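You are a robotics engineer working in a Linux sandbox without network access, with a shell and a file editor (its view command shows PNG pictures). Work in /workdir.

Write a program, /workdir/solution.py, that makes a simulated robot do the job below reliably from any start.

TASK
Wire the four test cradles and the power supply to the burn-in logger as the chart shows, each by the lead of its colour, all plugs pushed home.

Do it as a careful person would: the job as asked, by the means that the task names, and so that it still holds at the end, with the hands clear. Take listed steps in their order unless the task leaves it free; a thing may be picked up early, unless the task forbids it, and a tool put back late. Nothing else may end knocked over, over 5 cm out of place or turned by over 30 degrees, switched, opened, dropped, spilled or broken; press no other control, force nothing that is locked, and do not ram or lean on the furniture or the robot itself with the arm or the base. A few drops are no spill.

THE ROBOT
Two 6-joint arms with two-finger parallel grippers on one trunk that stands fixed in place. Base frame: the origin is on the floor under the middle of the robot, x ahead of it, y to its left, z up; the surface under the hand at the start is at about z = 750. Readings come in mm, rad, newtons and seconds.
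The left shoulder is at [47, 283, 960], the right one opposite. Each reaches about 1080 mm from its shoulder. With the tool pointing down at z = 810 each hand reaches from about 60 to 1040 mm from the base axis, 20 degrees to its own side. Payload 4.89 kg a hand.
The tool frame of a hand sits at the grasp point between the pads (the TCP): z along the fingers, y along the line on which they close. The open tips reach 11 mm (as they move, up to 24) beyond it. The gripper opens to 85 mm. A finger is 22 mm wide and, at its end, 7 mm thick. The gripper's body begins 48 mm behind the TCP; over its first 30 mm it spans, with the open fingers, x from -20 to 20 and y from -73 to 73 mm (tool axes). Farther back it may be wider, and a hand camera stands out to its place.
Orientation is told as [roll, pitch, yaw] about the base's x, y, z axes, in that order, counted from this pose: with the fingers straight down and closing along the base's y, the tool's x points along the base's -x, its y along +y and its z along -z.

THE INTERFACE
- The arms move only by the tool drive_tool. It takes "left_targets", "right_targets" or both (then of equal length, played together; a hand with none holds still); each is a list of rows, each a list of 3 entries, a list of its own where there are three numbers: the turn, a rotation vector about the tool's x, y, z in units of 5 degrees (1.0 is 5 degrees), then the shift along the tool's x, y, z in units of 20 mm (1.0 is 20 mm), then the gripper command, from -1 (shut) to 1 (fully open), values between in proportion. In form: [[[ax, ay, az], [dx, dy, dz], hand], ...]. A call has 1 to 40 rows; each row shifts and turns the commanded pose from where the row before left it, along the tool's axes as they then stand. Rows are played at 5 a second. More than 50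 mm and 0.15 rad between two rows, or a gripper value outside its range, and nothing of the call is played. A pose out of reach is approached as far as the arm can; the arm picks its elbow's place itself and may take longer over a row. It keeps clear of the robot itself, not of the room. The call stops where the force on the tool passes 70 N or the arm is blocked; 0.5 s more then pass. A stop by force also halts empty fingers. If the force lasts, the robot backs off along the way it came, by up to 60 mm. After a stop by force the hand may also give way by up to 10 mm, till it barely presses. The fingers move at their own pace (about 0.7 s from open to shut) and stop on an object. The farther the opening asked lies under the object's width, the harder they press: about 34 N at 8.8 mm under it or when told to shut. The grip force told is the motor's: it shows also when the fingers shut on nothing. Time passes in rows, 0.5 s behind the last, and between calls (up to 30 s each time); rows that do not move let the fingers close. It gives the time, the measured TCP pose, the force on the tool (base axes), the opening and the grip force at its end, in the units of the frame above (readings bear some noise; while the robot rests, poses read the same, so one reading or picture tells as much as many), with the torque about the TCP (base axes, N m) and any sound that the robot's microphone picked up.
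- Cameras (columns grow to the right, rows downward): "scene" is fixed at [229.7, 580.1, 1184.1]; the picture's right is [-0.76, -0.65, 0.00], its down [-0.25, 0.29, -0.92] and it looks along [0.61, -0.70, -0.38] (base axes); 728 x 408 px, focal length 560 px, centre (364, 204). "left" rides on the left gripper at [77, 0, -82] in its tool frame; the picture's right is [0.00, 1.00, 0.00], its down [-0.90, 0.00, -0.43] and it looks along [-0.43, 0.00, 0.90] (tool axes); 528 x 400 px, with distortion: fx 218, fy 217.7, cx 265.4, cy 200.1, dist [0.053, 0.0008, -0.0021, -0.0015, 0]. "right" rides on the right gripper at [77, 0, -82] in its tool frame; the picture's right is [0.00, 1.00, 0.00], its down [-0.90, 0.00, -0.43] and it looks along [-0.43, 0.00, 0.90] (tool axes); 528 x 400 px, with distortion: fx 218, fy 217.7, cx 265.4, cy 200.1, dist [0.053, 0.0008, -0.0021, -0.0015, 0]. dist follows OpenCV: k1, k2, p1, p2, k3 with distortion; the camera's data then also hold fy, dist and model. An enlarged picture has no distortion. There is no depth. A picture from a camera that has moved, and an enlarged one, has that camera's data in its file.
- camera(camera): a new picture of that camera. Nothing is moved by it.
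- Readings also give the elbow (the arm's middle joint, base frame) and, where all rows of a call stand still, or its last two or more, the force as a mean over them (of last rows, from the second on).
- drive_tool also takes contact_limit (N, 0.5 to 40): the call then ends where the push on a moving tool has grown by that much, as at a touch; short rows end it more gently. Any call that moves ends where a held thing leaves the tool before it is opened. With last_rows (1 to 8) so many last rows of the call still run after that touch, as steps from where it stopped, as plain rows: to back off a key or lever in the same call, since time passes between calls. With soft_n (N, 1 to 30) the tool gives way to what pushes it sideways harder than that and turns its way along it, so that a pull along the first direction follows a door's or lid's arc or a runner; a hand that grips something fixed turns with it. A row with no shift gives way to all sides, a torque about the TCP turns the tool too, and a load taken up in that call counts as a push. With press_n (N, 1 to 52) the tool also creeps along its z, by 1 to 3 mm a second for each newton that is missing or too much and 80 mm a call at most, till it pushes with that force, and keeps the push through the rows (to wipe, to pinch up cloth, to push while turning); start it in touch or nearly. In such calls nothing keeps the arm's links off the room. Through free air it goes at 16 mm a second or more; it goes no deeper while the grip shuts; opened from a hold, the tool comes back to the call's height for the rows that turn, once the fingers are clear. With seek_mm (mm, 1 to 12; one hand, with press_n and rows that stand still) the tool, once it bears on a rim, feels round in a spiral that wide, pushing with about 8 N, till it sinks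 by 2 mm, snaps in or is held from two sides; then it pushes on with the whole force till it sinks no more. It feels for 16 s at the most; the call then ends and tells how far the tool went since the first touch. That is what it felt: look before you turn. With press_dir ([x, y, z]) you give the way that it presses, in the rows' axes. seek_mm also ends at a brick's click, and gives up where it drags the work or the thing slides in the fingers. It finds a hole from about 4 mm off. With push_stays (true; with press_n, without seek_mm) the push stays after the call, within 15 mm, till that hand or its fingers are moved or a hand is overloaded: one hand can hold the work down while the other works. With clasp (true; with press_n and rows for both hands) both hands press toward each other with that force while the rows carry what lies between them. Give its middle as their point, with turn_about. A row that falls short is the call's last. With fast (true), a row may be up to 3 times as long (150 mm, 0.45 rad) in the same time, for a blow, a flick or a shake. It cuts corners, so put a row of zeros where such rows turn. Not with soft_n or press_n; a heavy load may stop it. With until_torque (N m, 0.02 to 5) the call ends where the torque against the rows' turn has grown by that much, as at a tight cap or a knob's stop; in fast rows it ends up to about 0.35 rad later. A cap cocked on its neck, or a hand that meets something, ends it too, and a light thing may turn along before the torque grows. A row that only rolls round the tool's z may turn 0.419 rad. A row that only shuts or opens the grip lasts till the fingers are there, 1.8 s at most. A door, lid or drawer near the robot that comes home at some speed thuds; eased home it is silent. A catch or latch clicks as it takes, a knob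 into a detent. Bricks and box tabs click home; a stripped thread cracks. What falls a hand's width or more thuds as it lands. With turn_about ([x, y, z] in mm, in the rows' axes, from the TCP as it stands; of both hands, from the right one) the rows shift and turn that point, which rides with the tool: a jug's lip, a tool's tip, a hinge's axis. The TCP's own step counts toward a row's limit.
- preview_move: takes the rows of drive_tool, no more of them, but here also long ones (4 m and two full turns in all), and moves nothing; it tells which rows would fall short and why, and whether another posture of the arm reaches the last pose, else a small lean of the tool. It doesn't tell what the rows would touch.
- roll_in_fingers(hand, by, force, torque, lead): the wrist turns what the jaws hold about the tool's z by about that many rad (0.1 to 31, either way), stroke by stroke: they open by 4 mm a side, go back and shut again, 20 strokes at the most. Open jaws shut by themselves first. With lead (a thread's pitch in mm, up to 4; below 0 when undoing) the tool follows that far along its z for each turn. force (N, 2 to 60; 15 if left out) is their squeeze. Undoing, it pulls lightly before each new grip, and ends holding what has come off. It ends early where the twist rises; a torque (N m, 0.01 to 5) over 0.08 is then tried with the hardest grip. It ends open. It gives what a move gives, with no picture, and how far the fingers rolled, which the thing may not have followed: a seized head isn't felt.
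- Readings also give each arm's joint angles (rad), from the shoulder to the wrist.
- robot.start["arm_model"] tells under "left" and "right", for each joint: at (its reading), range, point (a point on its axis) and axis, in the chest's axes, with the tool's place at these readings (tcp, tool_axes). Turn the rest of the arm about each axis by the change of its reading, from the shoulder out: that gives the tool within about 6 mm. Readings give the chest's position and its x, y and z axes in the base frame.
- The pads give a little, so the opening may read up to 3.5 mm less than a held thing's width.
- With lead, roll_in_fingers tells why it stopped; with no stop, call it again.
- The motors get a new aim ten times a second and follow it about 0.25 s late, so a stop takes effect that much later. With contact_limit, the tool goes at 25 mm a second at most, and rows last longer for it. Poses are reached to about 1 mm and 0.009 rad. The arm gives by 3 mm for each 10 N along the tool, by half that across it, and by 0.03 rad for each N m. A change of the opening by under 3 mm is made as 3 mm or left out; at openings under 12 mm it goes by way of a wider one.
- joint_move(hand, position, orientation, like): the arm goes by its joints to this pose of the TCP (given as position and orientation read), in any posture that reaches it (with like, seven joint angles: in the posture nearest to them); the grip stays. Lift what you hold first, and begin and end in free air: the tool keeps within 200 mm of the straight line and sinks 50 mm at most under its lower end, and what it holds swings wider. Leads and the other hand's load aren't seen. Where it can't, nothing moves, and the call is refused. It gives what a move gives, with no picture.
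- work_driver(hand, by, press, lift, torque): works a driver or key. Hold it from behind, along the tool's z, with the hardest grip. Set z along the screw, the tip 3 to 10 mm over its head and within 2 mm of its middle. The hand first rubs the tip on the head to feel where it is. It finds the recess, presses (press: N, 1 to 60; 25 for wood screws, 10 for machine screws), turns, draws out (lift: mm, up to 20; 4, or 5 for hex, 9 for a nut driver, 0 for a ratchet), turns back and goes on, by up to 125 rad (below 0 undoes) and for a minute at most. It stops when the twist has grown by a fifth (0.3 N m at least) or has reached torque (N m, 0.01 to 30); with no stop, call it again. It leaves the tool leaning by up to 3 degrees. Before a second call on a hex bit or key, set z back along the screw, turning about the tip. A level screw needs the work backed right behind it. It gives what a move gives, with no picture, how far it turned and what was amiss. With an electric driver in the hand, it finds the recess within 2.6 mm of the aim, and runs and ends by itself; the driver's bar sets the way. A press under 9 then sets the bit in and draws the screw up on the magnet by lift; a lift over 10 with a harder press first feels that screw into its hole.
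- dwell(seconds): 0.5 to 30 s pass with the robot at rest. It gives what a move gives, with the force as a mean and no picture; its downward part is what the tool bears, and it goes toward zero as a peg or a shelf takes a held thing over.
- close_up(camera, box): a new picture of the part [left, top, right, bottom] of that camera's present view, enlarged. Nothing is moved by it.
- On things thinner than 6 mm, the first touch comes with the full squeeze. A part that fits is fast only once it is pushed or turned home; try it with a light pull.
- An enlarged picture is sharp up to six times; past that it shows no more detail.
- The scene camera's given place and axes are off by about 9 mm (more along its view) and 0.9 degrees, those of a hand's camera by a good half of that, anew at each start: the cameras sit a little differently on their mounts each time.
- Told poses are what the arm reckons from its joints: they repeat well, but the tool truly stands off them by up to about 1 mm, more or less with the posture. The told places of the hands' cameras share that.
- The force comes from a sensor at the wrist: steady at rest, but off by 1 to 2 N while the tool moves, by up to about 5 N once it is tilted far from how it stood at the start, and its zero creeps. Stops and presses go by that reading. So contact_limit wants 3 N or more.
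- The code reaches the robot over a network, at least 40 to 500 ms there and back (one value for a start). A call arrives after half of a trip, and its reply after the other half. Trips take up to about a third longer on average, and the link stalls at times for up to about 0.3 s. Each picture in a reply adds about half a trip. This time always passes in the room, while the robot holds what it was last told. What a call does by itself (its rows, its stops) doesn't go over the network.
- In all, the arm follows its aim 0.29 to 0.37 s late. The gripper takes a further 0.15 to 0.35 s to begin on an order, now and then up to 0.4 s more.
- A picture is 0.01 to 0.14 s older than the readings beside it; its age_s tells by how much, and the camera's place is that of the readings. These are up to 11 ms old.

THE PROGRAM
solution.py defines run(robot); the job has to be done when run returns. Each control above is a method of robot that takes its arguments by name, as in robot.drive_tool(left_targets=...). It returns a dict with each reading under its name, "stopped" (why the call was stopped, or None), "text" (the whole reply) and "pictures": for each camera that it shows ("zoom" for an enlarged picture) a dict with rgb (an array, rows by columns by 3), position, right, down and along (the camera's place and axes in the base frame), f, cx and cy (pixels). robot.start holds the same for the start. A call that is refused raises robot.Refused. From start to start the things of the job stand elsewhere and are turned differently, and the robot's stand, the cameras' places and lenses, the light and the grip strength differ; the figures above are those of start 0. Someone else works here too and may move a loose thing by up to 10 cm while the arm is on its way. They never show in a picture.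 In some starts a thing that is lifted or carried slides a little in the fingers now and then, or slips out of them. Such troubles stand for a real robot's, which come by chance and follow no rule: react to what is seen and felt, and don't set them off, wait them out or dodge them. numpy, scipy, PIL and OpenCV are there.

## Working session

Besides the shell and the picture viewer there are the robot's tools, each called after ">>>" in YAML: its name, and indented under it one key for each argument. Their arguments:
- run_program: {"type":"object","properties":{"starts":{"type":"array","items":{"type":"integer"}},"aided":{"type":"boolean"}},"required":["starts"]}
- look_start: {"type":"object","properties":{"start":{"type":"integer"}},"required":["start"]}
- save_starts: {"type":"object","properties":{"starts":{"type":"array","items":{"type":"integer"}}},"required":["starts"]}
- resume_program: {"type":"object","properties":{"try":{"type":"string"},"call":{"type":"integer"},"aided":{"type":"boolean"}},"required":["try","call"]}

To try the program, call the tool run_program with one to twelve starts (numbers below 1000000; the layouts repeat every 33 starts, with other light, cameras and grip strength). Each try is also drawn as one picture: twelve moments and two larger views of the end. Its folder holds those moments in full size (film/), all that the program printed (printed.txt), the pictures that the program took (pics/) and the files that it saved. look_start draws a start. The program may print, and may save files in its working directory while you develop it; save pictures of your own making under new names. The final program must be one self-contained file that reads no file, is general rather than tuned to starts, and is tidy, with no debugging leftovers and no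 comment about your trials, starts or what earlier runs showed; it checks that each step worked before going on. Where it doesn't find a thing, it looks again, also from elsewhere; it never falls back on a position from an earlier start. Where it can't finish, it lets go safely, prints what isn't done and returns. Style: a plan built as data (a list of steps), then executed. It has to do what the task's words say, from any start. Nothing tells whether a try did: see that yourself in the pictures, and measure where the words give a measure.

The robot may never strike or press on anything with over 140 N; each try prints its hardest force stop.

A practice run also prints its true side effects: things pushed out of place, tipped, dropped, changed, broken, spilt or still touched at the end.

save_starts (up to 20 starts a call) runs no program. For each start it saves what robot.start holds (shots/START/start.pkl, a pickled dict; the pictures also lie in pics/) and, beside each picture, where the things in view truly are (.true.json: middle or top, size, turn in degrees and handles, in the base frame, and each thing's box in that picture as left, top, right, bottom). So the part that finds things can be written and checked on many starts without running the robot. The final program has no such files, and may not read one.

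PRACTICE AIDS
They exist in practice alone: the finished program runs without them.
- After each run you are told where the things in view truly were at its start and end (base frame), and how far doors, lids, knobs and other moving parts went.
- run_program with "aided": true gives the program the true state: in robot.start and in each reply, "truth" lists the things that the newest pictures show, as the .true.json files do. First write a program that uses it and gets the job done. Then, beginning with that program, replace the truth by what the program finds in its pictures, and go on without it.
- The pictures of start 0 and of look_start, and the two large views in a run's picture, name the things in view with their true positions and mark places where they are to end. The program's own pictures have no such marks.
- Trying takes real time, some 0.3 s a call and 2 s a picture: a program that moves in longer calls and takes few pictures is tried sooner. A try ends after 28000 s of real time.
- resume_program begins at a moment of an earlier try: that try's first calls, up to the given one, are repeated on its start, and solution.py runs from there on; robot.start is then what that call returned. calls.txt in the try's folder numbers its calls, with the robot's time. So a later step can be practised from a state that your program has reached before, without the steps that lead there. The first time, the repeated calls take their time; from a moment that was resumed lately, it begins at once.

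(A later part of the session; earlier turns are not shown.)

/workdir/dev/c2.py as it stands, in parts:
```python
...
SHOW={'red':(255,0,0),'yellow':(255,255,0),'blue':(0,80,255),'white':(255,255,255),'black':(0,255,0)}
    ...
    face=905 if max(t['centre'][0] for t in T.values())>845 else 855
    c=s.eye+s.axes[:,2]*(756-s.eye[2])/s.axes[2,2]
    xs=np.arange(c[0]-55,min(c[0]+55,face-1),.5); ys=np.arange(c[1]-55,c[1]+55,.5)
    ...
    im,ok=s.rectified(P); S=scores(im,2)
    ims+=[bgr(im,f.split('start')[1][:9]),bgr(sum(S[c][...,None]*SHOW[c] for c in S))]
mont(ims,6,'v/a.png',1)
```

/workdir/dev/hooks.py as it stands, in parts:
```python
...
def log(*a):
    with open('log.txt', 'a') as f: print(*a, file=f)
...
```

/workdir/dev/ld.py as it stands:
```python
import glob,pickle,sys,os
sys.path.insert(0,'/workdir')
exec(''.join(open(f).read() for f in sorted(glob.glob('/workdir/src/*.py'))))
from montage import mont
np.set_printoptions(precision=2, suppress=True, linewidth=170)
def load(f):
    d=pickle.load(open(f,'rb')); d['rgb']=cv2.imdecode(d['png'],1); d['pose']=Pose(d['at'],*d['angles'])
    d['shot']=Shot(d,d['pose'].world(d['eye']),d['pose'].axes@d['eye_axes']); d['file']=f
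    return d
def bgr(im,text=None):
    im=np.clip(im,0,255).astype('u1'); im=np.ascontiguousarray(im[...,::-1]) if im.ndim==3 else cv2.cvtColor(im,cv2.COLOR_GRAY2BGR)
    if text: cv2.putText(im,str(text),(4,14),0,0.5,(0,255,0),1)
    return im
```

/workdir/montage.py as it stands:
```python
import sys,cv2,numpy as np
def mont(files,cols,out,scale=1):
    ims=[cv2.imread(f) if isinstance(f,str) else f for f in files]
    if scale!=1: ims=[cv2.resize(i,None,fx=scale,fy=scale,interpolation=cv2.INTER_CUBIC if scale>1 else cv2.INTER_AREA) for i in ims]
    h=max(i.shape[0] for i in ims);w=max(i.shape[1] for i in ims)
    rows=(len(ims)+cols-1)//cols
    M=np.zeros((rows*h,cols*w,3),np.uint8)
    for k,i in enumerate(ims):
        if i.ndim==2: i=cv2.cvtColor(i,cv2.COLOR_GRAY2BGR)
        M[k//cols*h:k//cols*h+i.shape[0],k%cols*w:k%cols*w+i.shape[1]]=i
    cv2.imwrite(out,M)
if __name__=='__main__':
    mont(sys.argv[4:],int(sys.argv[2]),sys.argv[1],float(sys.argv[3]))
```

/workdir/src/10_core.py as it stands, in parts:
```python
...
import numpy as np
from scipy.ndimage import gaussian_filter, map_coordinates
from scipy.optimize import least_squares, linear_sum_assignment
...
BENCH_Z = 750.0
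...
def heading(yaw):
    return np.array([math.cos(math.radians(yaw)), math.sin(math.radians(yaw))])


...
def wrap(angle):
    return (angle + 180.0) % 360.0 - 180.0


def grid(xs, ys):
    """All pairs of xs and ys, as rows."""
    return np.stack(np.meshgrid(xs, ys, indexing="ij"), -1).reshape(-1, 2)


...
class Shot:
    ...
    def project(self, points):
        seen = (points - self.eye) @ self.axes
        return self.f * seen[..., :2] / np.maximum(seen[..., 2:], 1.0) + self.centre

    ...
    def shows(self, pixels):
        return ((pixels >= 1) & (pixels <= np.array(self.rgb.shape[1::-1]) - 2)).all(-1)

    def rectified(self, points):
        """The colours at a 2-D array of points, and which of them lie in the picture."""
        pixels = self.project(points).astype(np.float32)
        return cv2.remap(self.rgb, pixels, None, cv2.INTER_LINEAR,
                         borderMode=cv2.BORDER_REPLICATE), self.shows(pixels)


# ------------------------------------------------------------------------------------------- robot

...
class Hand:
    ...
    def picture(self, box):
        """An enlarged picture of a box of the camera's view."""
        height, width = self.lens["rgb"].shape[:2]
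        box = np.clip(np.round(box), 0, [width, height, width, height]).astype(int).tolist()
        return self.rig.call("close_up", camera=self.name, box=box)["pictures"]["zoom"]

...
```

View /workdir/v/a.png

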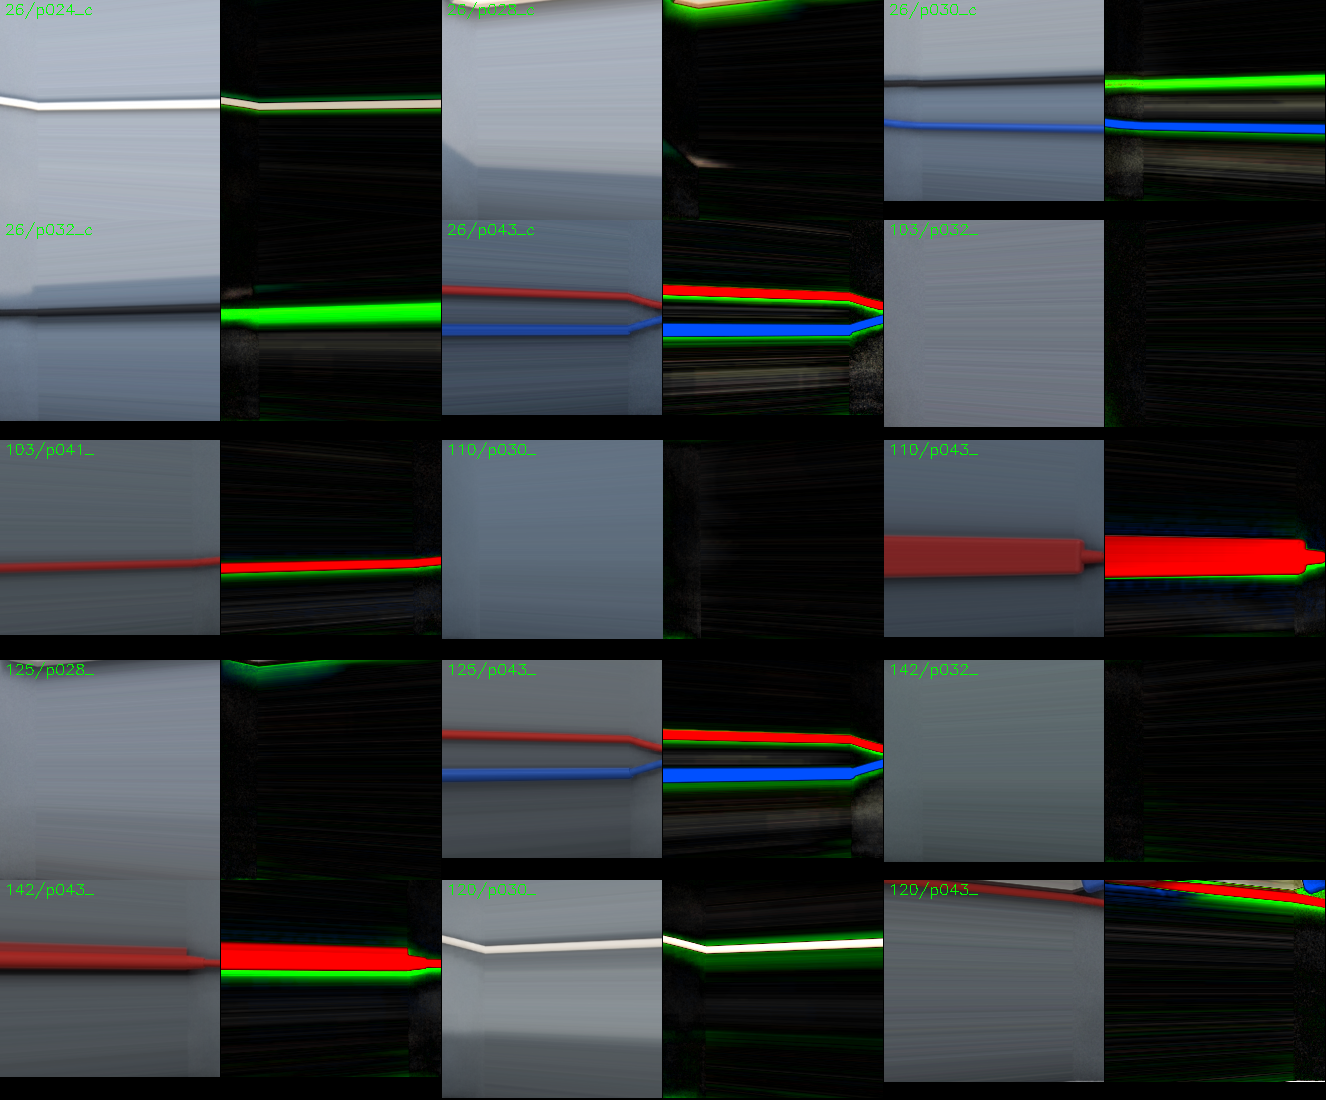

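```bash
cd /workdir && sed -i 's|c=s.eye+s.axes\[:,2\]\*(756-s.eye\[2\])/s.axes\[2,2\]|r=s.ray(np.array([264,200.])); c=s.eye+r*(756-s.eye[2])/r[2]|' dev/c2.py && python dev/c2.py runs/011_start26/p0{24,28,30,32,43}* runs/011_start1{03,10,25,42,20}/p*close_round*
```

```text
(no output)
```

View /workdir/v/a.png

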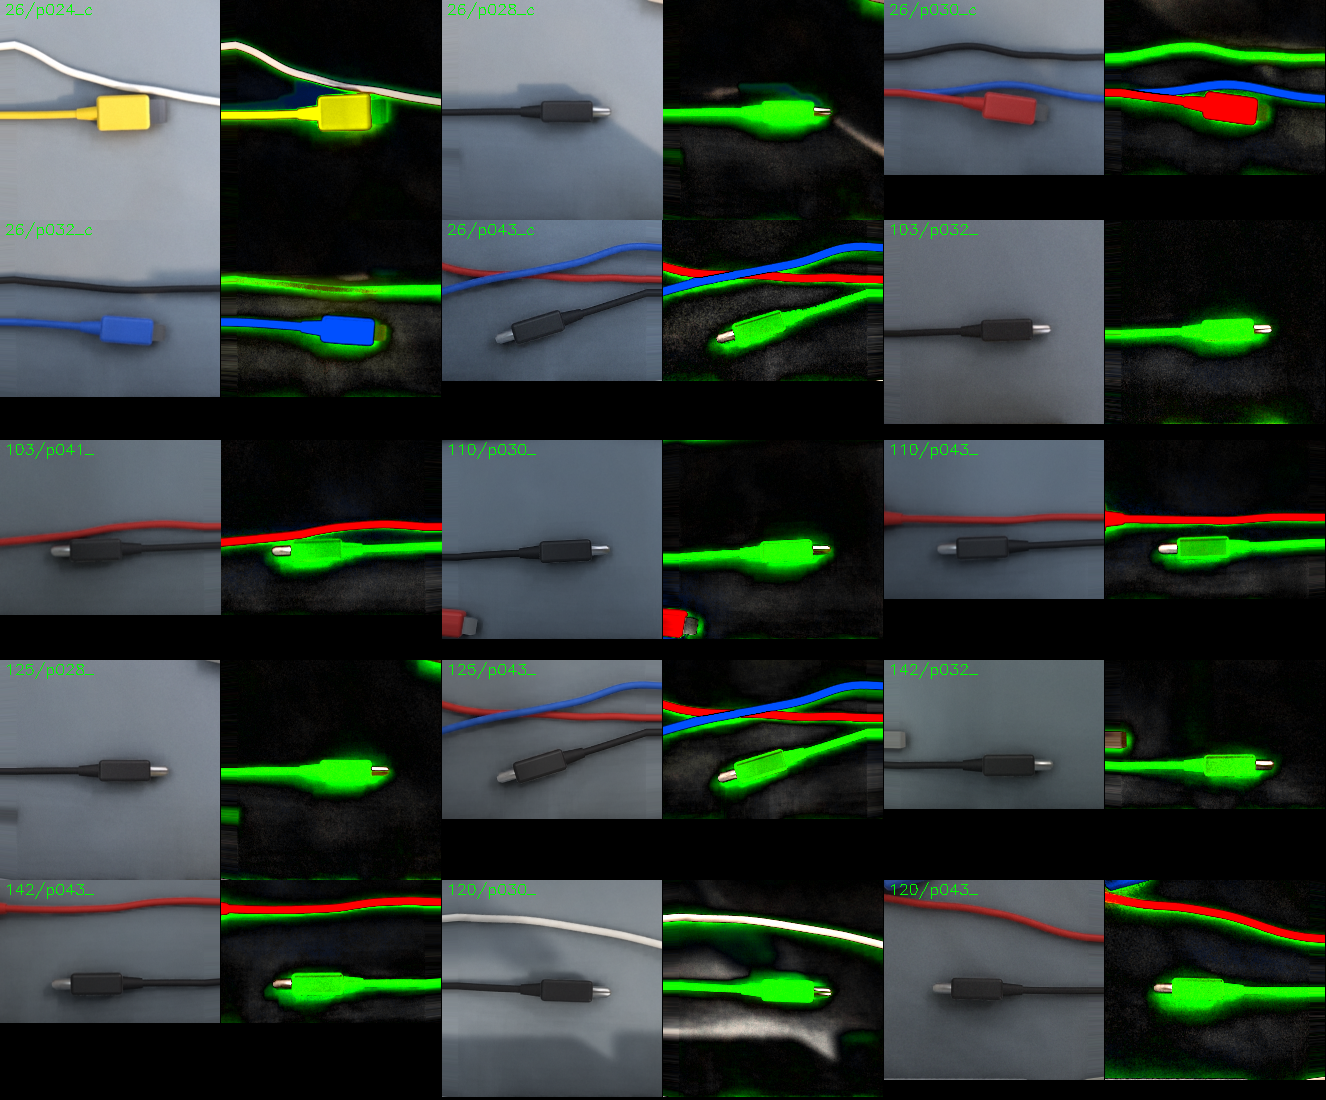

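```bash
cd /workdir && python - <<'E'
s=open('dev/c2.py').read()
s=s.replace("ims+=[bgr(im,f.split('start')[1][:9]),bgr(sum(S[c][...,None]*SHOW[c] for c in S))]","""small=cv2.resize(im,None,fx=1/4,fy=1/4,interpolation=cv2.INTER_AREA).astype('u1')
    bg=cv2.resize(cv2.medianBlur(small,25).astype('f4'),im.shape[1::-1]); D=np.log(cv2.GaussianBlur(im,(0,0),1.0)+1)-np.log(bg+1)
    n=D[...,0]-D[...,2]; lum=D.mean(2)
    ims+=[bgr(im,f.split('start')[1][:9]),bgr(128+600*n),bgr(255*np.clip(-lum/0.4,0,1)*np.clip((n-0.02)/0.06,0,1)*(n<0.35))]""")
open('dev/c3.py','w').write(s)
E
python dev/c3.py runs/011_start26/p0{28,32,43}* runs/011_start1{03,10,31,42,20}/p*close_round*
```

```text
(no output)
```

View /workdir/v/a.png

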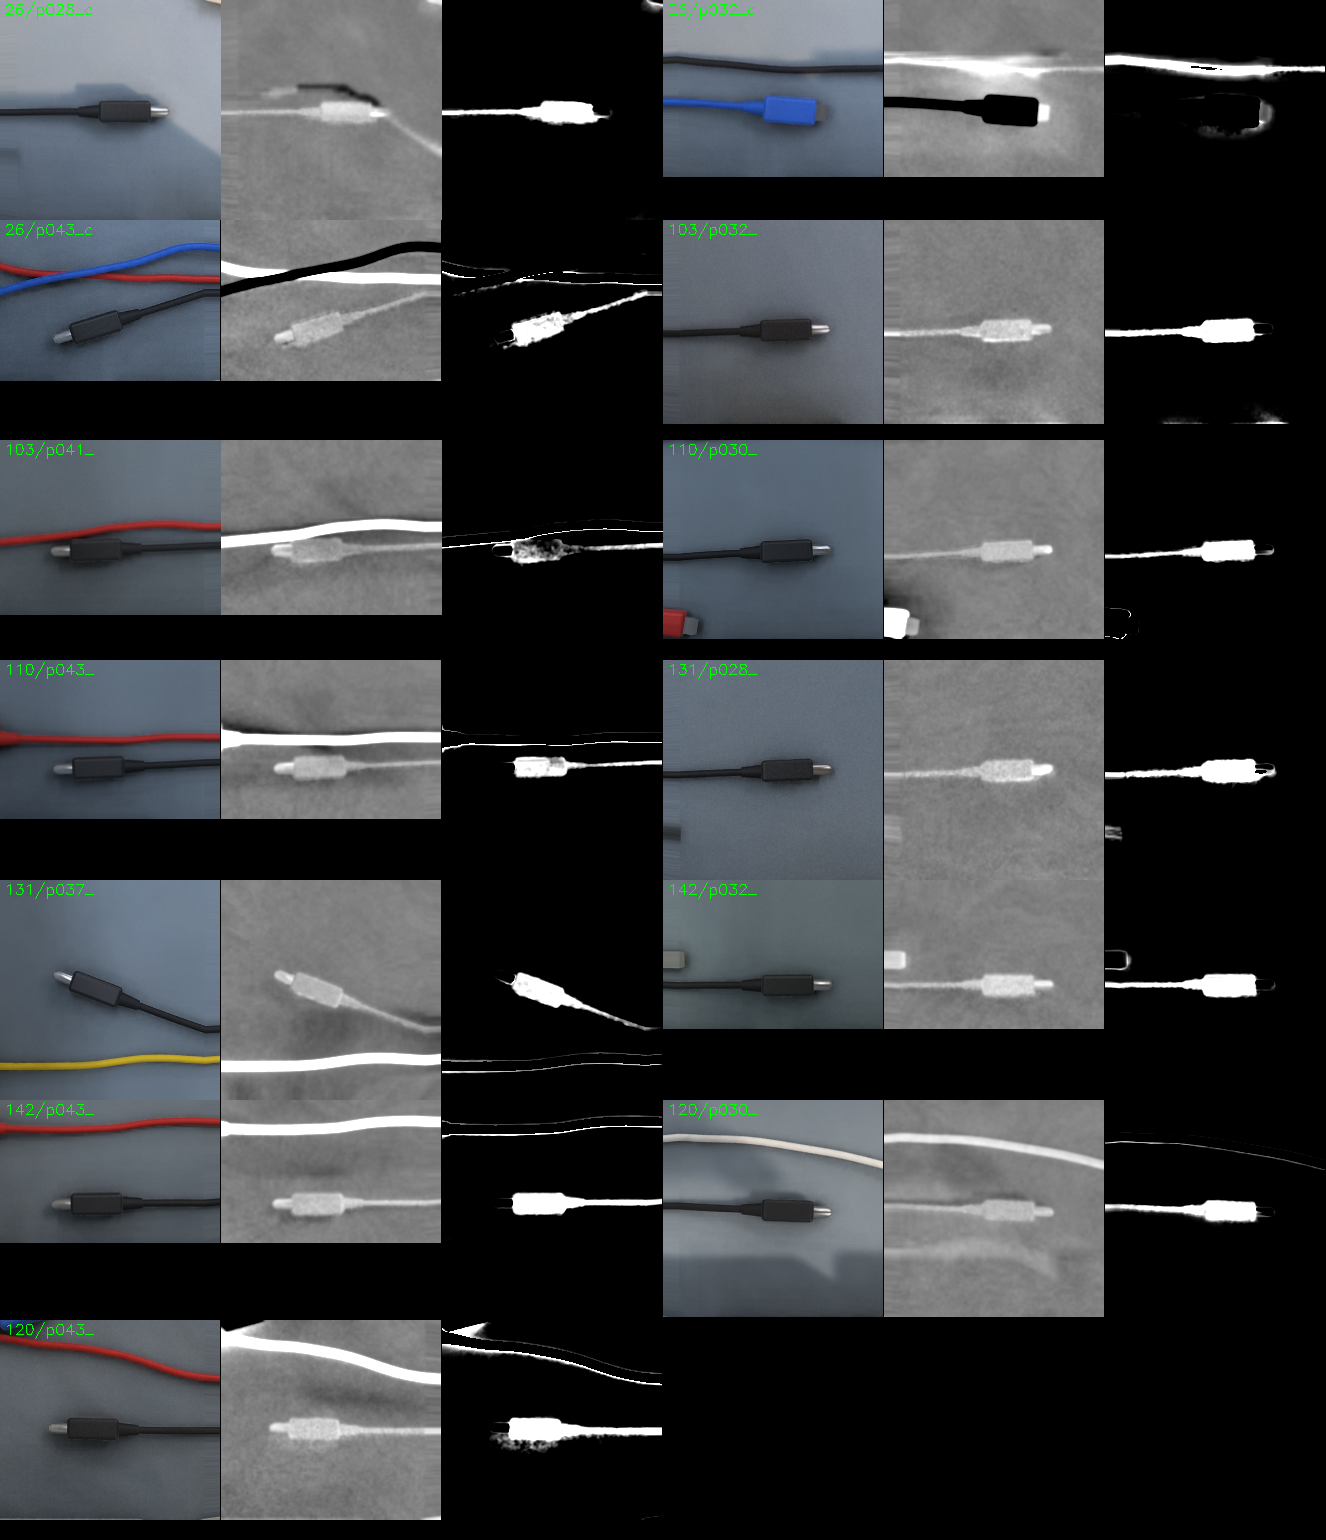

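```bash
cd /workdir && cat > src/30_bench.py <<'E'
# ------------------------------------------------------------------------------ plugs and the bench

# Width and length of a plug's body, then length, width and height of its shell.
Kind = namedtuple("Kind", "name width length shell shell_width shell_height")
WIDE = Kind("wide", 17.0, 26.0, 9.0, 12.0, 4.5)
NARROW = Kind("narrow", 13.0, 25.0, 7.0, 8.3, 2.5)
ROUND = Kind("round", 11.0, 26.0, 10.0, 5.5, 5.5)
PLUG_HEIGHT = 9.0
RELIEF = 10.0
CORD = 4.0
CORD_LENGTH = 400.0

# A loose plug: at is the middle of its body's front face, yaw the way that its shell points.
Plug = namedtuple("Plug", "colour kind at yaw fit")

# Logarithms of the ratios of red, green and blue between a coloured lead and the bench.
TINTS = {"red": (0.75, -0.31, -0.43), "yellow": (0.56, 0.31, -0.88), "blue": (-0.46, -0.02, 0.48)}
COLOURS = (*TINTS, "white", "black")


def ramp(value, low, high):
    return np.clip((value - low) / (high - low), 0.0, 1.0)


def placed(points, at, yaw):
    """Points given as (ahead, to the left) of a place and heading, in the base frame."""
    return np.asarray(at)[..., :2] + np.asarray(points) @ np.array([heading(yaw), heading(yaw + 90)])


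def colour_likeness(rgb, background):
    """How much each pixel looks like the lead of each colour, from 0 to 1."""
    ratio = np.log(rgb + 8) - np.log(background + 8)
    light = ratio.mean(2)
    tint = ratio - light[..., None]
    strength = np.linalg.norm(tint, axis=2) + 1e-6
    likeness = {}
    for colour, wanted in TINTS.items():
        size = np.linalg.norm(wanted)
        share = tint @ wanted / size
        likeness[colour] = ramp(share / size, 0.15, 0.8) * ramp(share / strength, 0.8, 0.9)
    plain = 1 - cv2.dilate(np.maximum.reduce(list(likeness.values())), np.ones((3, 3)))
    # Shadows keep the bench's bluish cast, which black and white plastic do not have.
    neutral = gaussian_filter((ratio[..., 0] - ratio[..., 2]) * (plain > 0.8), 0.7)
    likeness["white"] = plain * ramp(light, 0.1, 0.36) * ramp(neutral, -0.02, 0.06)
    likeness["black"] = plain * ramp(-light, 0.08, 0.36) * ramp(neutral - 0.04 * light, 0.01, 0.07)
    return likeness


class Bench:
    """A map of the bench in front of the boxes, seen from above, with cells of one millimetre."""

    def __init__(self, face, middle):
        self.face = face
        self.corner = np.round([face - 300, middle - 560])
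        self.cells = self.corner + np.indices((299, 1120)).transpose(1, 2, 0)
        shape = self.cells.shape[:2]
        self.likeness = {colour: np.zeros(shape, np.float32) for colour in COLOURS}
        self.slant = np.full((*shape, 2), np.inf)
        self.top = np.zeros(shape, bool)

    def sample(self, layer, points):
        index = np.asarray(points - self.corner, np.float32)
        rows = index.reshape(-1, index.shape[-2], 2)[..., ::-1]
        values = cv2.remap(np.asarray(layer, np.float32), np.ascontiguousarray(rows), None, cv2.INTER_LINEAR)
        return values.reshape(index.shape[:-1])

    def add(self, shot, replace=False):
        """Enter a shot where it looks down more steeply than the earlier ones, or everywhere."""
        points = np.dstack([self.cells, np.full(self.top.shape, BENCH_Z + PLUG_HEIGHT / 2)])
        rgb, seen = shot.rectified(points, smooth=True)
        seen &= shot.clear_of_fingers(points)
        if not seen.any():
            return
        part = tuple(slice(index.min(), index.max() + 1) for index in np.nonzero(seen))
        rgb, seen = rgb[part], seen[part]
        nearest = distance_transform_edt(~seen, return_distances=False, return_indices=True)
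        mirrored = np.clip(2 * nearest - np.indices(seen.shape), 0, np.reshape(seen.shape, (2, 1, 1)) - 1)
        background = cv2.medianBlur(rgb[tuple(mirrored)].astype(np.uint8), 51).astype(np.float32)
        slant = (self.cells[part] - shot.eye[:2]) / (shot.eye[2] - BENCH_Z)
        use = seen & (replace | (np.linalg.norm(slant, axis=2) < np.linalg.norm(self.slant[part], axis=2)))
        cast = np.log((background[..., 2] + 1) / (background[..., 0] + 1))
        top = cast > np.percentile(cast[seen], 70) - 0.2
        self.slant[part][use], self.top[part][use] = slant[use], top[use]
        for colour, likeness in colour_likeness(rgb, background).items():
            self.likeness[colour][part][use] = likeness[use]

    def others(self, colour):
        return np.maximum.reduce([layer for name, layer in self.likeness.items() if name != colour])

    def fit_plug(self, colour, kind, middle, width):
        """The plug of this kind that best explains the map round a place."""
        own, others = self.likeness[colour], self.others(colour)
        slant = self.slant[tuple(np.round(middle - self.corner).astype(int))]
        best = (-np.inf, middle, 0.0)
        for shifts, turns in ((np.arange(-8, 8.1, 2), np.arange(0, 360, 10)),
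                              (np.arange(-2, 2.1, 0.5), np.arange(-8, 8.1, 2)),
                              (np.arange(-0.6, 0.7, 0.2), np.arange(-2, 2.1, 0.5))):
            places = best[1] + grid(shifts, shifts)
            for yaw in best[2] + turns:
                half_length = kind.length / 2 + 3 * abs(slant @ heading(yaw))
                half_width = width / 2 + 3 * abs(slant @ heading(yaw + 90))
                inside, outside, tail = (placed(points, places[:, None], yaw)
                                         for points in plug_template(half_length, half_width))
                fit = ((self.sample(own, inside) + 0.5 * self.sample(others, inside)).mean(1) * 0.8
                       + (self.sample(own, tail) + 0.3 * self.sample(others, tail)).mean(1) * 0.2
                       - self.sample(own, outside).mean(1) * 0.8)
                best = max(best, (fit.max(), places[fit.argmax()], yaw), key=lambda entry: entry[0])
        fit, middle, yaw = best
        return Plug(colour, kind, middle + heading(yaw) * kind.length / 2, wrap(yaw), fit)

    def blobs(self, colour):
        """The places where a lead's colour is too thick for a cord, the thickest first."""
        thick = gaussian_filter(self.likeness[colour] * self.top, 4.5)
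        peaks = np.argwhere((thick == cv2.dilate(thick, np.ones((25, 25)))) & (thick > 0.42))
        return [self.corner + peak for peak in sorted(peaks, key=lambda peak: -thick[tuple(peak)])[:6]]


def plug_template(half_length, half_width):
    """Points just inside a plug's body, just outside it and along its tail, from the body's middle."""
    def rim(margin):
        along, across = half_length + margin, half_width + margin
        shoulder = max(across - 1.5, 4.6) if margin > 0 else across - 1.5
        return np.vstack([grid(np.linspace(-1, 1, 9) * (half_length - 2.5), [-across, across]),
                          grid([along], np.linspace(-1, 1, 5) * (half_width - 2)),
                          grid([-along], [-shoulder, shoulder])])
    return (np.vstack([rim(-0.8), rim(-2.5)]), np.vstack([rim(0.8), rim(2.5)]),
            grid(-half_length - np.arange(2, 18, 3), [-0.8, 0.8]))


E
python - <<'E'
s=open('/workdir/src/10_core.py').read()
s=s.replace("from scipy.ndimage import gaussian_filter, map_coordinates","from scipy.ndimage import distance_transform_edt, gaussian_filter, map_coordinates")
old=s[s.index("    def rectified(self, points):"):s.index("# ------------------------------------------------------------------------------------------- robot")]
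new='''    def clear_of_fingers(self, points):
        seen = (points - self.eye) @ self.axes
        return seen[..., 1] < 0.13 * seen[..., 2]

    def rectified(self, points, smooth=False):
        """The colours at a 2-D array of points, and which of them lie in the picture."""
        pixels = self.project(points).astype(np.float32)
        rgb = self.rgb
        if smooth:
            rgb = cv2.GaussianBlur(rgb, (0, 0), 0.3 * self.f / (self.eye[2] - BENCH_Z))
        return cv2.remap(rgb, pixels, None, cv2.INTER_LINEAR, borderMode=cv2.BORDER_REPLICATE), self.shows(pixels)


'''
open('/workdir/src/10_core.py','w').write(s.replace(old,new))
E
cat >> dev/ld.py <<'E'
SHOW={'red':(255,0,0),'yellow':(255,255,0),'blue':(0,80,255),'white':(255,255,255),'black':(0,255,0)}
def showmap(b,plugs=(),text=None):
    im=sum(b.likeness[c][...,None]*SHOW[c] for c in SHOW)+b.top[...,None]*np.array([35,35,35.])
    im=bgr(im,text)
    for p in plugs:
        k=p.kind; P=placed([[0,k.width/2],[-k.length,k.width/2],[-k.length,-k.width/2],[0,-k.width/2],[k.shell+4,0]],p.at,p.yaw)-b.corner
        cv2.polylines(im,[np.round(P[:,::-1]*16).astype('i4')],True,(255,0,255),1,cv2.LINE_AA,4)
    return im
def truth_front(t):
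    k={'wide':WIDE,'narrow':NARROW,'round':ROUND}[t['name'].split()[0]]; yaw=t['yaw']+90
    tot=k.shell+k.length+10
    return k,np.array(t['centre'][:2])+heading(yaw)*(tot/2-k.shell),wrap(yaw)
E
cat > dev/c4.py <<'E'
exec(open('/workdir/dev/ld.py').read())
import time
ims=[]
for run in sorted(glob.glob('runs/011_*')):
    T=pickle.load(open(run+'/truth.pickle','rb'))
    face=905 if max(t['centre'][0] for t in T.values())>845 else 855
    b=Bench(face,-40); t0=time.time()
    for f in sorted(glob.glob(run+'/p*survey*')): b.add(load(f)['shot'])
    t1=time.time(); P=[]; out=[]
    for c in COLOURS:
        for m in b.blobs(c):
            fits=[b.fit_plug(c,k,m,k.width) for k in ((ROUND,) if c=='black' else (WIDE,NARROW))]
            p=max(fits,key=lambda p:p.fit); P.append(p)
            t=min((t for t in T.values() if c in t['name']),key=lambda t:np.linalg.norm(truth_front(t)[1]-p.at)); k,at,yaw=truth_front(t)
            e=np.linalg.norm(at-p.at)
            out.append('%s%s %s e%.1f y%.0f'%(c[:3],'' if k==p.kind else '!KIND','/'.join('%.2f'%q.fit for q in fits),e,wrap(yaw-p.yaw)))
    print(run[9:],'%.1f %.1f'%(t1-t0,time.time()-t1),' | '.join(out))
    ims.append(showmap(b,P,run[9:])[:,60:1060])
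mont(ims[:6],1,'v/a.png',1); mont(ims[6:],1,'v/b.png',1)
E
python dev/c4.py
```

```text
start101 0.2 0.8 red 0.83/0.64 e4.8 y-2 | red 0.51/0.77 e5.4 y1 | red 0.36/0.40 e60.6 y-172 | yel 0.71/0.63 e5.3 y-0 | yel 0.56/0.81 e4.9 y-0 | blu 0.76/0.66 e5.3 y-0 | blu 0.50/0.77 e5.8 y0 | whi 0.89/0.71 e5.0 y1 | whi 0.66/0.94 e5.0 y0 | whi!KIND 0.27/0.31 e283.5 y-15 | whi 0.27/0.31 e269.5 y-13 | whi 0.18/0.21 e214.4 y-6 | bla 0.75 e6.0 y-1 | bla 0.43 e5.5 y-2 | bla 0.41 e121.8 y-18
start103 0.1 0.5 red 0.56/0.81 e3.5 y0 | yel 0.75/0.60 e2.8 y0 | yel 0.54/0.74 e2.3 y-0 | blu 0.80/0.61 e2.4 y-1 | blu 0.56/0.82 e3.2 y0 | whi 0.95/0.67 e2.9 y0 | whi 0.63/0.94 e2.1 y-0 | bla 0.71 e3.4 y-0 | bla 0.46 e5.2 y6
start105 0.2 0.7 red 0.87/0.63 e1.5 y-0 | red 0.57/0.82 e3.6 y0 | yel 0.78/0.61 e3.4 y0 | yel 0.54/0.79 e0.4 y-1 | blu 0.82/0.66 e0.6 y-1 | blu 0.45/0.70 e3.8 y0 | whi!KIND 0.67/0.72 e8.9 y-0 | whi 0.69/0.97 e1.7 y0 | bla 0.74 e4.3 y1 | bla 0.78 e1.5 y-1 | bla 0.36 e361.6 y83 | bla 0.42 e367.8 y-83 | bla 0.38 e359.1 y-87 | bla 0.28 e230.5 y-170
start110 0.2 0.6 red 0.75/0.63 e2.0 y-1 | red 0.34/0.38 e109.9 y-162 | red 0.36/0.39 e123.4 y8 | yel 0.78/0.63 e3.8 y0 | yel 0.55/0.77 e2.2 y-0 | blu 0.68/0.56 e2.7 y2 | blu 0.57/0.88 e5.2 y0 | whi 0.92/0.71 e4.6 y0 | whi 0.60/0.90 e2.9 y-1 | bla 0.59 e2.8 y6 | bla 0.32 e11.7 y8
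start113 0.2 0.6 red 0.54/0.82 e3.3 y0 | red 0.86/0.65 e1.5 y0 | yel 0.74/0.64 e2.3 y0 | yel 0.54/0.79 e2.0 y-2 | blu 0.86/0.65 e1.6 y-2 | blu 0.55/0.84 e2.9 y0 | whi 0.93/0.70 e2.3 y0 | whi 0.61/0.95 e1.0 y-0 | bla 0.73 e1.7 y4 | bla 0.68 e1.2 y-2 | bla 0.33 e263.4 y84
start115 0.2 0.8 red 0.83/0.65 e1.4 y-0 | red 0.54/0.81 e3.0 y1 | red 0.43/0.56 e164.0 y-19 | yel 0.77/0.61 e1.9 y0 | yel 0.50/0.76 e1.5 y-1 | blu 0.82/0.67 e1.4 y2 | blu 0.58/0.87 e2.9 y0 | blu!KIND 0.54/0.58 e150.6 y-180 | blu 0.44/0.49 e222.3 y-14 | whi 0.81/0.79 e2.3 y0 | whi 0.64/0.95 e1.6 y-0 | bla 0.78 e1.7 y-0 | bla 0.65 e3.1 y0 | bla 0.43 e240.1 y90
start120 0.2 0.6 red 0.81/0.64 e2.9 y-1 | red 0.35/0.38 e125.7 y7 | red!KIND 0.50/0.55 e77.0 y8 | yel 0.69/0.60 e4.5 y-2 | yel 0.55/0.79 e1.7 y-1 | blu 0.83/0.66 e2.7 y-0 | blu 0.60/0.87 e3.4 y0 | whi 0.80/0.75 e4.1 y1 | whi 0.63/0.87 e1.8 y0 | bla 0.80 e0.8 y-2 | bla 0.61 e4.6 y-0
start125 0.2 0.7 red 0.85/0.65 e0.5 y-1 | red 0.63/0.83 e4.9 y-1 | red!KIND 0.54/0.49 e218.4 y179 | yel 0.73/0.61 e3.8 y0 | yel 0.58/0.80 e0.5 y-0 | blu 0.85/0.63 e1.9 y0 | blu 0.56/0.84 e4.0 y0 | whi 0.82/0.68 e2.9 y2 | whi 0.60/0.87 e1.9 y-0 | bla 0.84 e1.4 y-1 | bla 0.75 e3.0 y2 | bla 0.44 e72.6 y-4 | bla 0.44 e124.5 y-8
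start131 0.2 0.6 red 0.55/0.83 e2.8 y0 | red 0.75/0.47 e4.4 y-0 | yel 0.79/0.64 e2.3 y0 | yel 0.54/0.82 e2.3 y-1 | blu 0.86/0.64 e2.5 y0 | blu 0.59/0.84 e3.0 y0 | whi 0.92/0.68 e3.1 y0 | whi 0.61/0.80 e7.9 y0 | bla 0.73 e1.2 y4 | bla 0.72 e3.4 y-0 | bla 0.43 e108.2 y10
start142 0.1 0.8 red 0.78/0.64 e2.9 y-0 | red 0.67/0.72 e1.4 y4 | red 0.33/0.36 e100.4 y-169 | yel 0.65/0.64 e2.8 y2 | yel 0.54/0.79 e2.6 y-1 | blu!KIND 0.70/0.83 e1.3 y-1 | blu 0.57/0.86 e1.3 y0 | blu 0.41/0.41 e129.2 y174 | whi 0.89/0.70 e2.5 y-0 | whi 0.60/0.89 e1.9 y-0 | bla 0.69 e2.2 y-0 | bla 0.65 e4.0 y0 | bla 0.45 e164.9 y-6 | bla 0.46 e355.1 y86 | bla 0.37 e393.5 y-82 | bla 0.39 e366.8 y82
start155 0.1 0.6 red 0.84/0.62 e0.9 y-1 | red 0.57/0.84 e3.6 y0 | yel 0.79/0.62 e2.4 y0 | yel 0.57/0.81 e1.5 y0 | blu 0.81/0.65 e1.3 y0 | blu 0.55/0.83 e2.8 y0 | whi 0.88/0.71 e3.4 y-0 | whi 0.58/0.89 e1.1 y-0 | bla 0.79 e3.5 y2 | bla 0.42 e33.7 y-171 | bla 0.45 e113.6 y2
start26 0.2 0.5 red 0.85/0.64 e0.5 y-1 | red 0.60/0.81 e5.1 y-0 | red 0.42/0.49 e183.1 y-19 | yel 0.58/0.82 e0.8 y0 | blu 0.86/0.65 e1.6 y0 | blu 0.54/0.80 e4.8 y1 | whi 0.71/0.70 e4.0 y0 | whi 0.62/0.90 e1.0 y0 | bla 0.64 e3.1 y4 | bla 0.49 e0.5 y-2
```

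View /workdir/v/b.png

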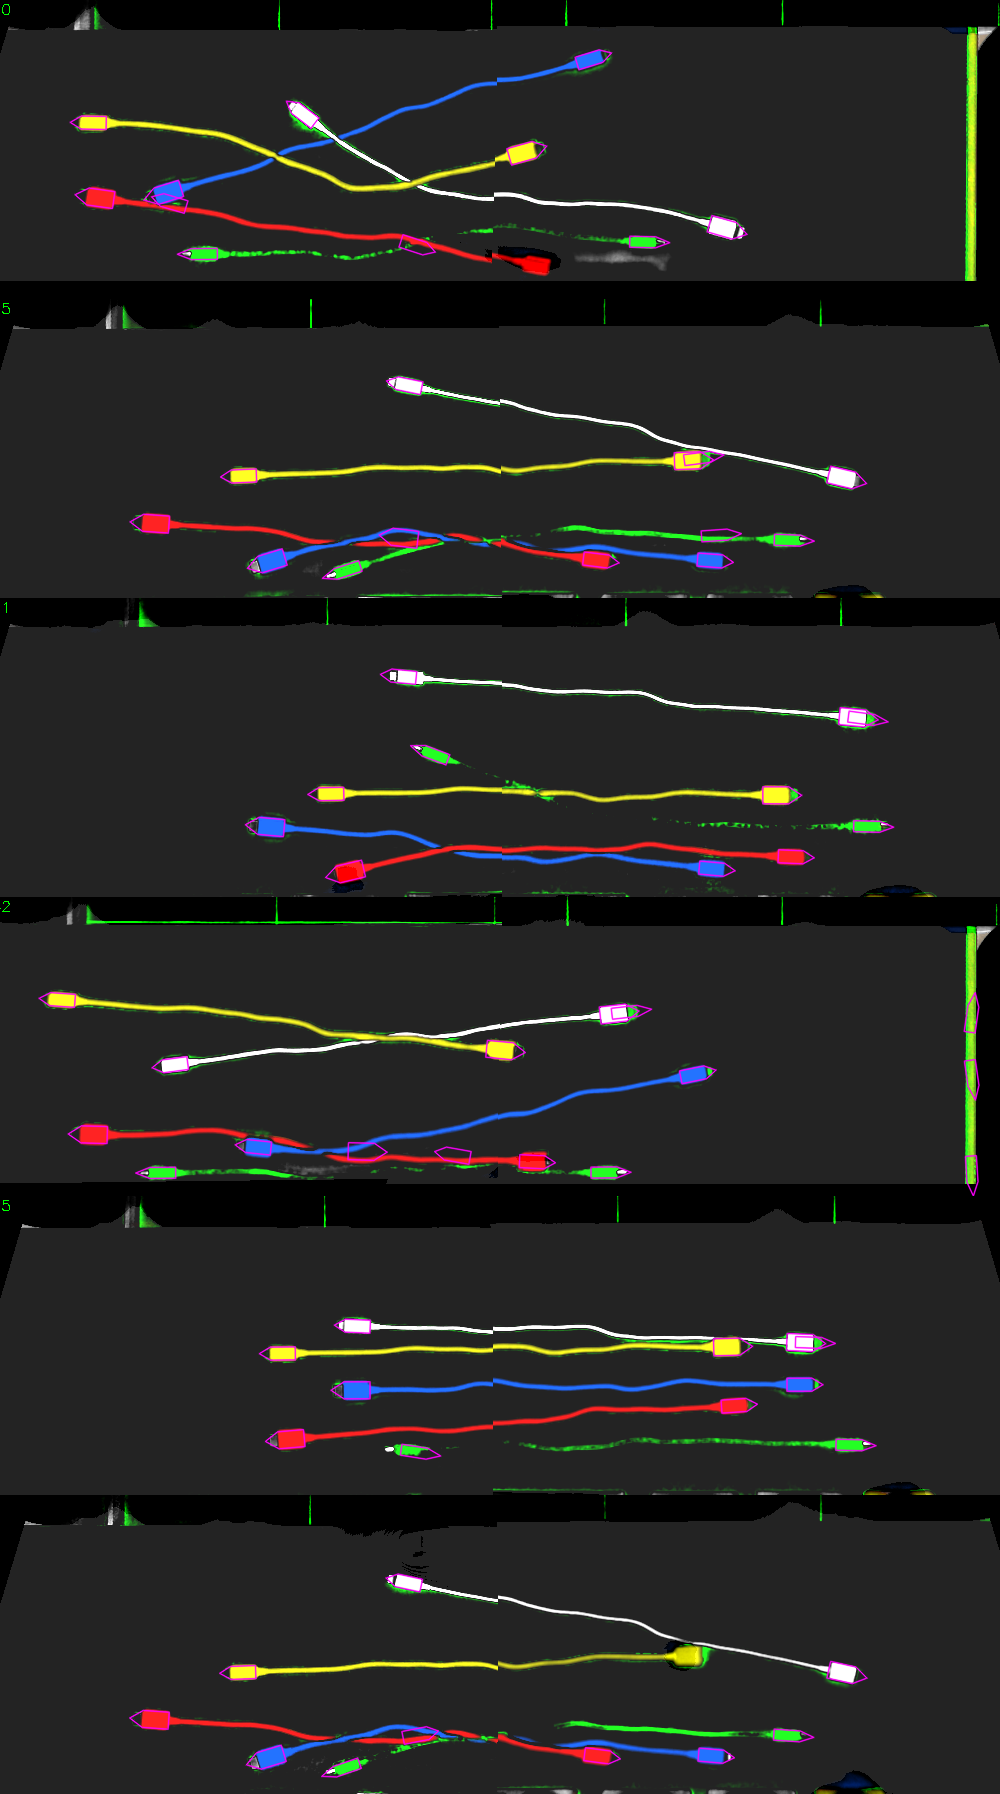

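```bash
cd /workdir && cat > dev/c5.py <<'E'
exec(open('/workdir/dev/ld.py').read())
obs=[]
for run in sorted(glob.glob('runs/011_*')):
    T=pickle.load(open(run+'/truth.pickle','rb'))
    face=905 if max(t['centre'][0] for t in T.values())>845 else 855
    for f in sorted(glob.glob(run+'/p*survey*')+glob.glob(run+'/p*close*')):
        d=load(f); b=Bench(face,-40); b.add(d['shot'])
        for n,t in T.items():
            if 'black' in n or 'white' in n or t['centre'][2]>755: continue
            k,at,yaw=truth_front(t); mid=at-heading(yaw)*k.length/2
            if not np.isfinite(b.sample(b.slant[...,0],placed(grid([-20,20],[-14,14]),mid,yaw))).all() or mid[0]>face-16: continue
            p=b.fit_plug(n.split()[1],k,mid,k.width)
            if p.fit>0.7:
                m=p.at-heading(p.yaw)*k.length/2
                obs.append((run[14:]+d['hand'][0],'close' in f,d['pose'],d['eye'],d['eye_axes'],d['f'],np.array([d['cx'],d['cy']]),d['shot'].project(np.append(m,754.5)),np.append(mid,754.5)))
pickle.dump([(o[0],o[1],o[2].at,o[2].axes)+o[3:] for o in obs],open('dev/c5.pkl','wb'))
E
python dev/c5.py; cat > dev/c6.py <<'E'
exec(open('/workdir/dev/ld.py').read())
obs=pickle.load(open('dev/c5.pkl','rb'))
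def err(o,v):
    n,close,at,ax,eye,ea,f,c,px,X=o
    # turn about the finger tips' middle, so that the pads stay fitted
    R=ea@Rotation.from_rotvec(v[:3],degrees=True).as_matrix()@ea.T; piv=np.array([8,0,-5.])
    e=at+ax@(piv+R@(eye-piv)+ea@v[3:6]); r=ax@R@ea@np.append((px-c)/f,1)
    return (e+r*(X[2]-e[2])/r[2]-X)[:2]
def rep(v):
    for cl in (0,1):
        E=np.array([err(o,v) for o in obs if o[1]==cl]); print('close' if cl else 'survey',len(E),E.mean(0),E.std(0),abs(E).max(0))
rep(np.zeros(6))
r=least_squares(lambda v:np.concatenate([err(o,v) for o in obs]+[v[3:]*3]),np.zeros(6),loss='soft_l1'); print(r.x); rep(r.x)
A=[]
for n in sorted({o[0] for o in obs}):
    q=least_squares(lambda v:np.concatenate([err(o,r.x+np.r_[v,0,0,0]) for o in obs if o[0]==n]+[v]),np.zeros(3)); A.append(q.x); print(n,q.x,'%.2f'%q.fun.std(),end='; ')
print(np.std(A,0))
E
python dev/c6.py
```

```text
survey 65 [-2.26  0.04] [1.9  0.97] [5.8 2.8]
close 78 [ 0.   -0.02] [0.54 0.59] [1.6 1.5]
[-0.54  0.01 -0.01 -0.04 -1.22  0.  ]
survey 65 [-0.02  0.02] [1.89 0.97] [4.24 2.68]
close 78 [-0.02 -0.05] [0.54 0.58] [1.64 1.46]
101l [-0.47  0.03  0.09] 0.54; 101r [-0.47  0.08  0.3 ] 0.51; 103l [-0.13 -0.16  0.08] 0.46; 103r [ 0.63  0.01 -0.24] 0.38; 105l [-0.1 -0.1  0. ] 0.60; 105r [ 0.17  0.04 -0.01] 0.23; 110l [-0.36 -0.    0.09] 0.32; 110r [ 0.05  0.11 -0.13] 0.48; 113l [-0.09  0.01  0.09] 0.37; 113r [ 0.23  0.25 -0.06] 0.32; 115l [-0.02  0.12 -0.07] 0.51; 115r [ 0.06 -0.05  0.05] 0.16; 120l [-0.22  0.09 -0.03] 0.46; 120r [ 0.03 -0.44  0.5 ] 0.55; 125l [-0.27  0.07 -0.  ] 0.30; 125r [ 0.15 -0.04  0.06] 0.41; 131l [-0.02 -0.13  0.11] 0.30; 131r [-0.06 -0.11  0.34] 0.19; 142l [0.24 0.08 0.12] 0.47; 142r [ 0.05 -0.13 -0.17] 0.24; 155l [-0.14  0.02 -0.03] 0.33; 155r [ 0.42  0.02 -0.07] 0.63; 26l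 [-0.4  -0.15  0.35] 0.35; 26r [ 0.23  0.09 -0.02] 0.30; [0.27 0.13 0.17]
```

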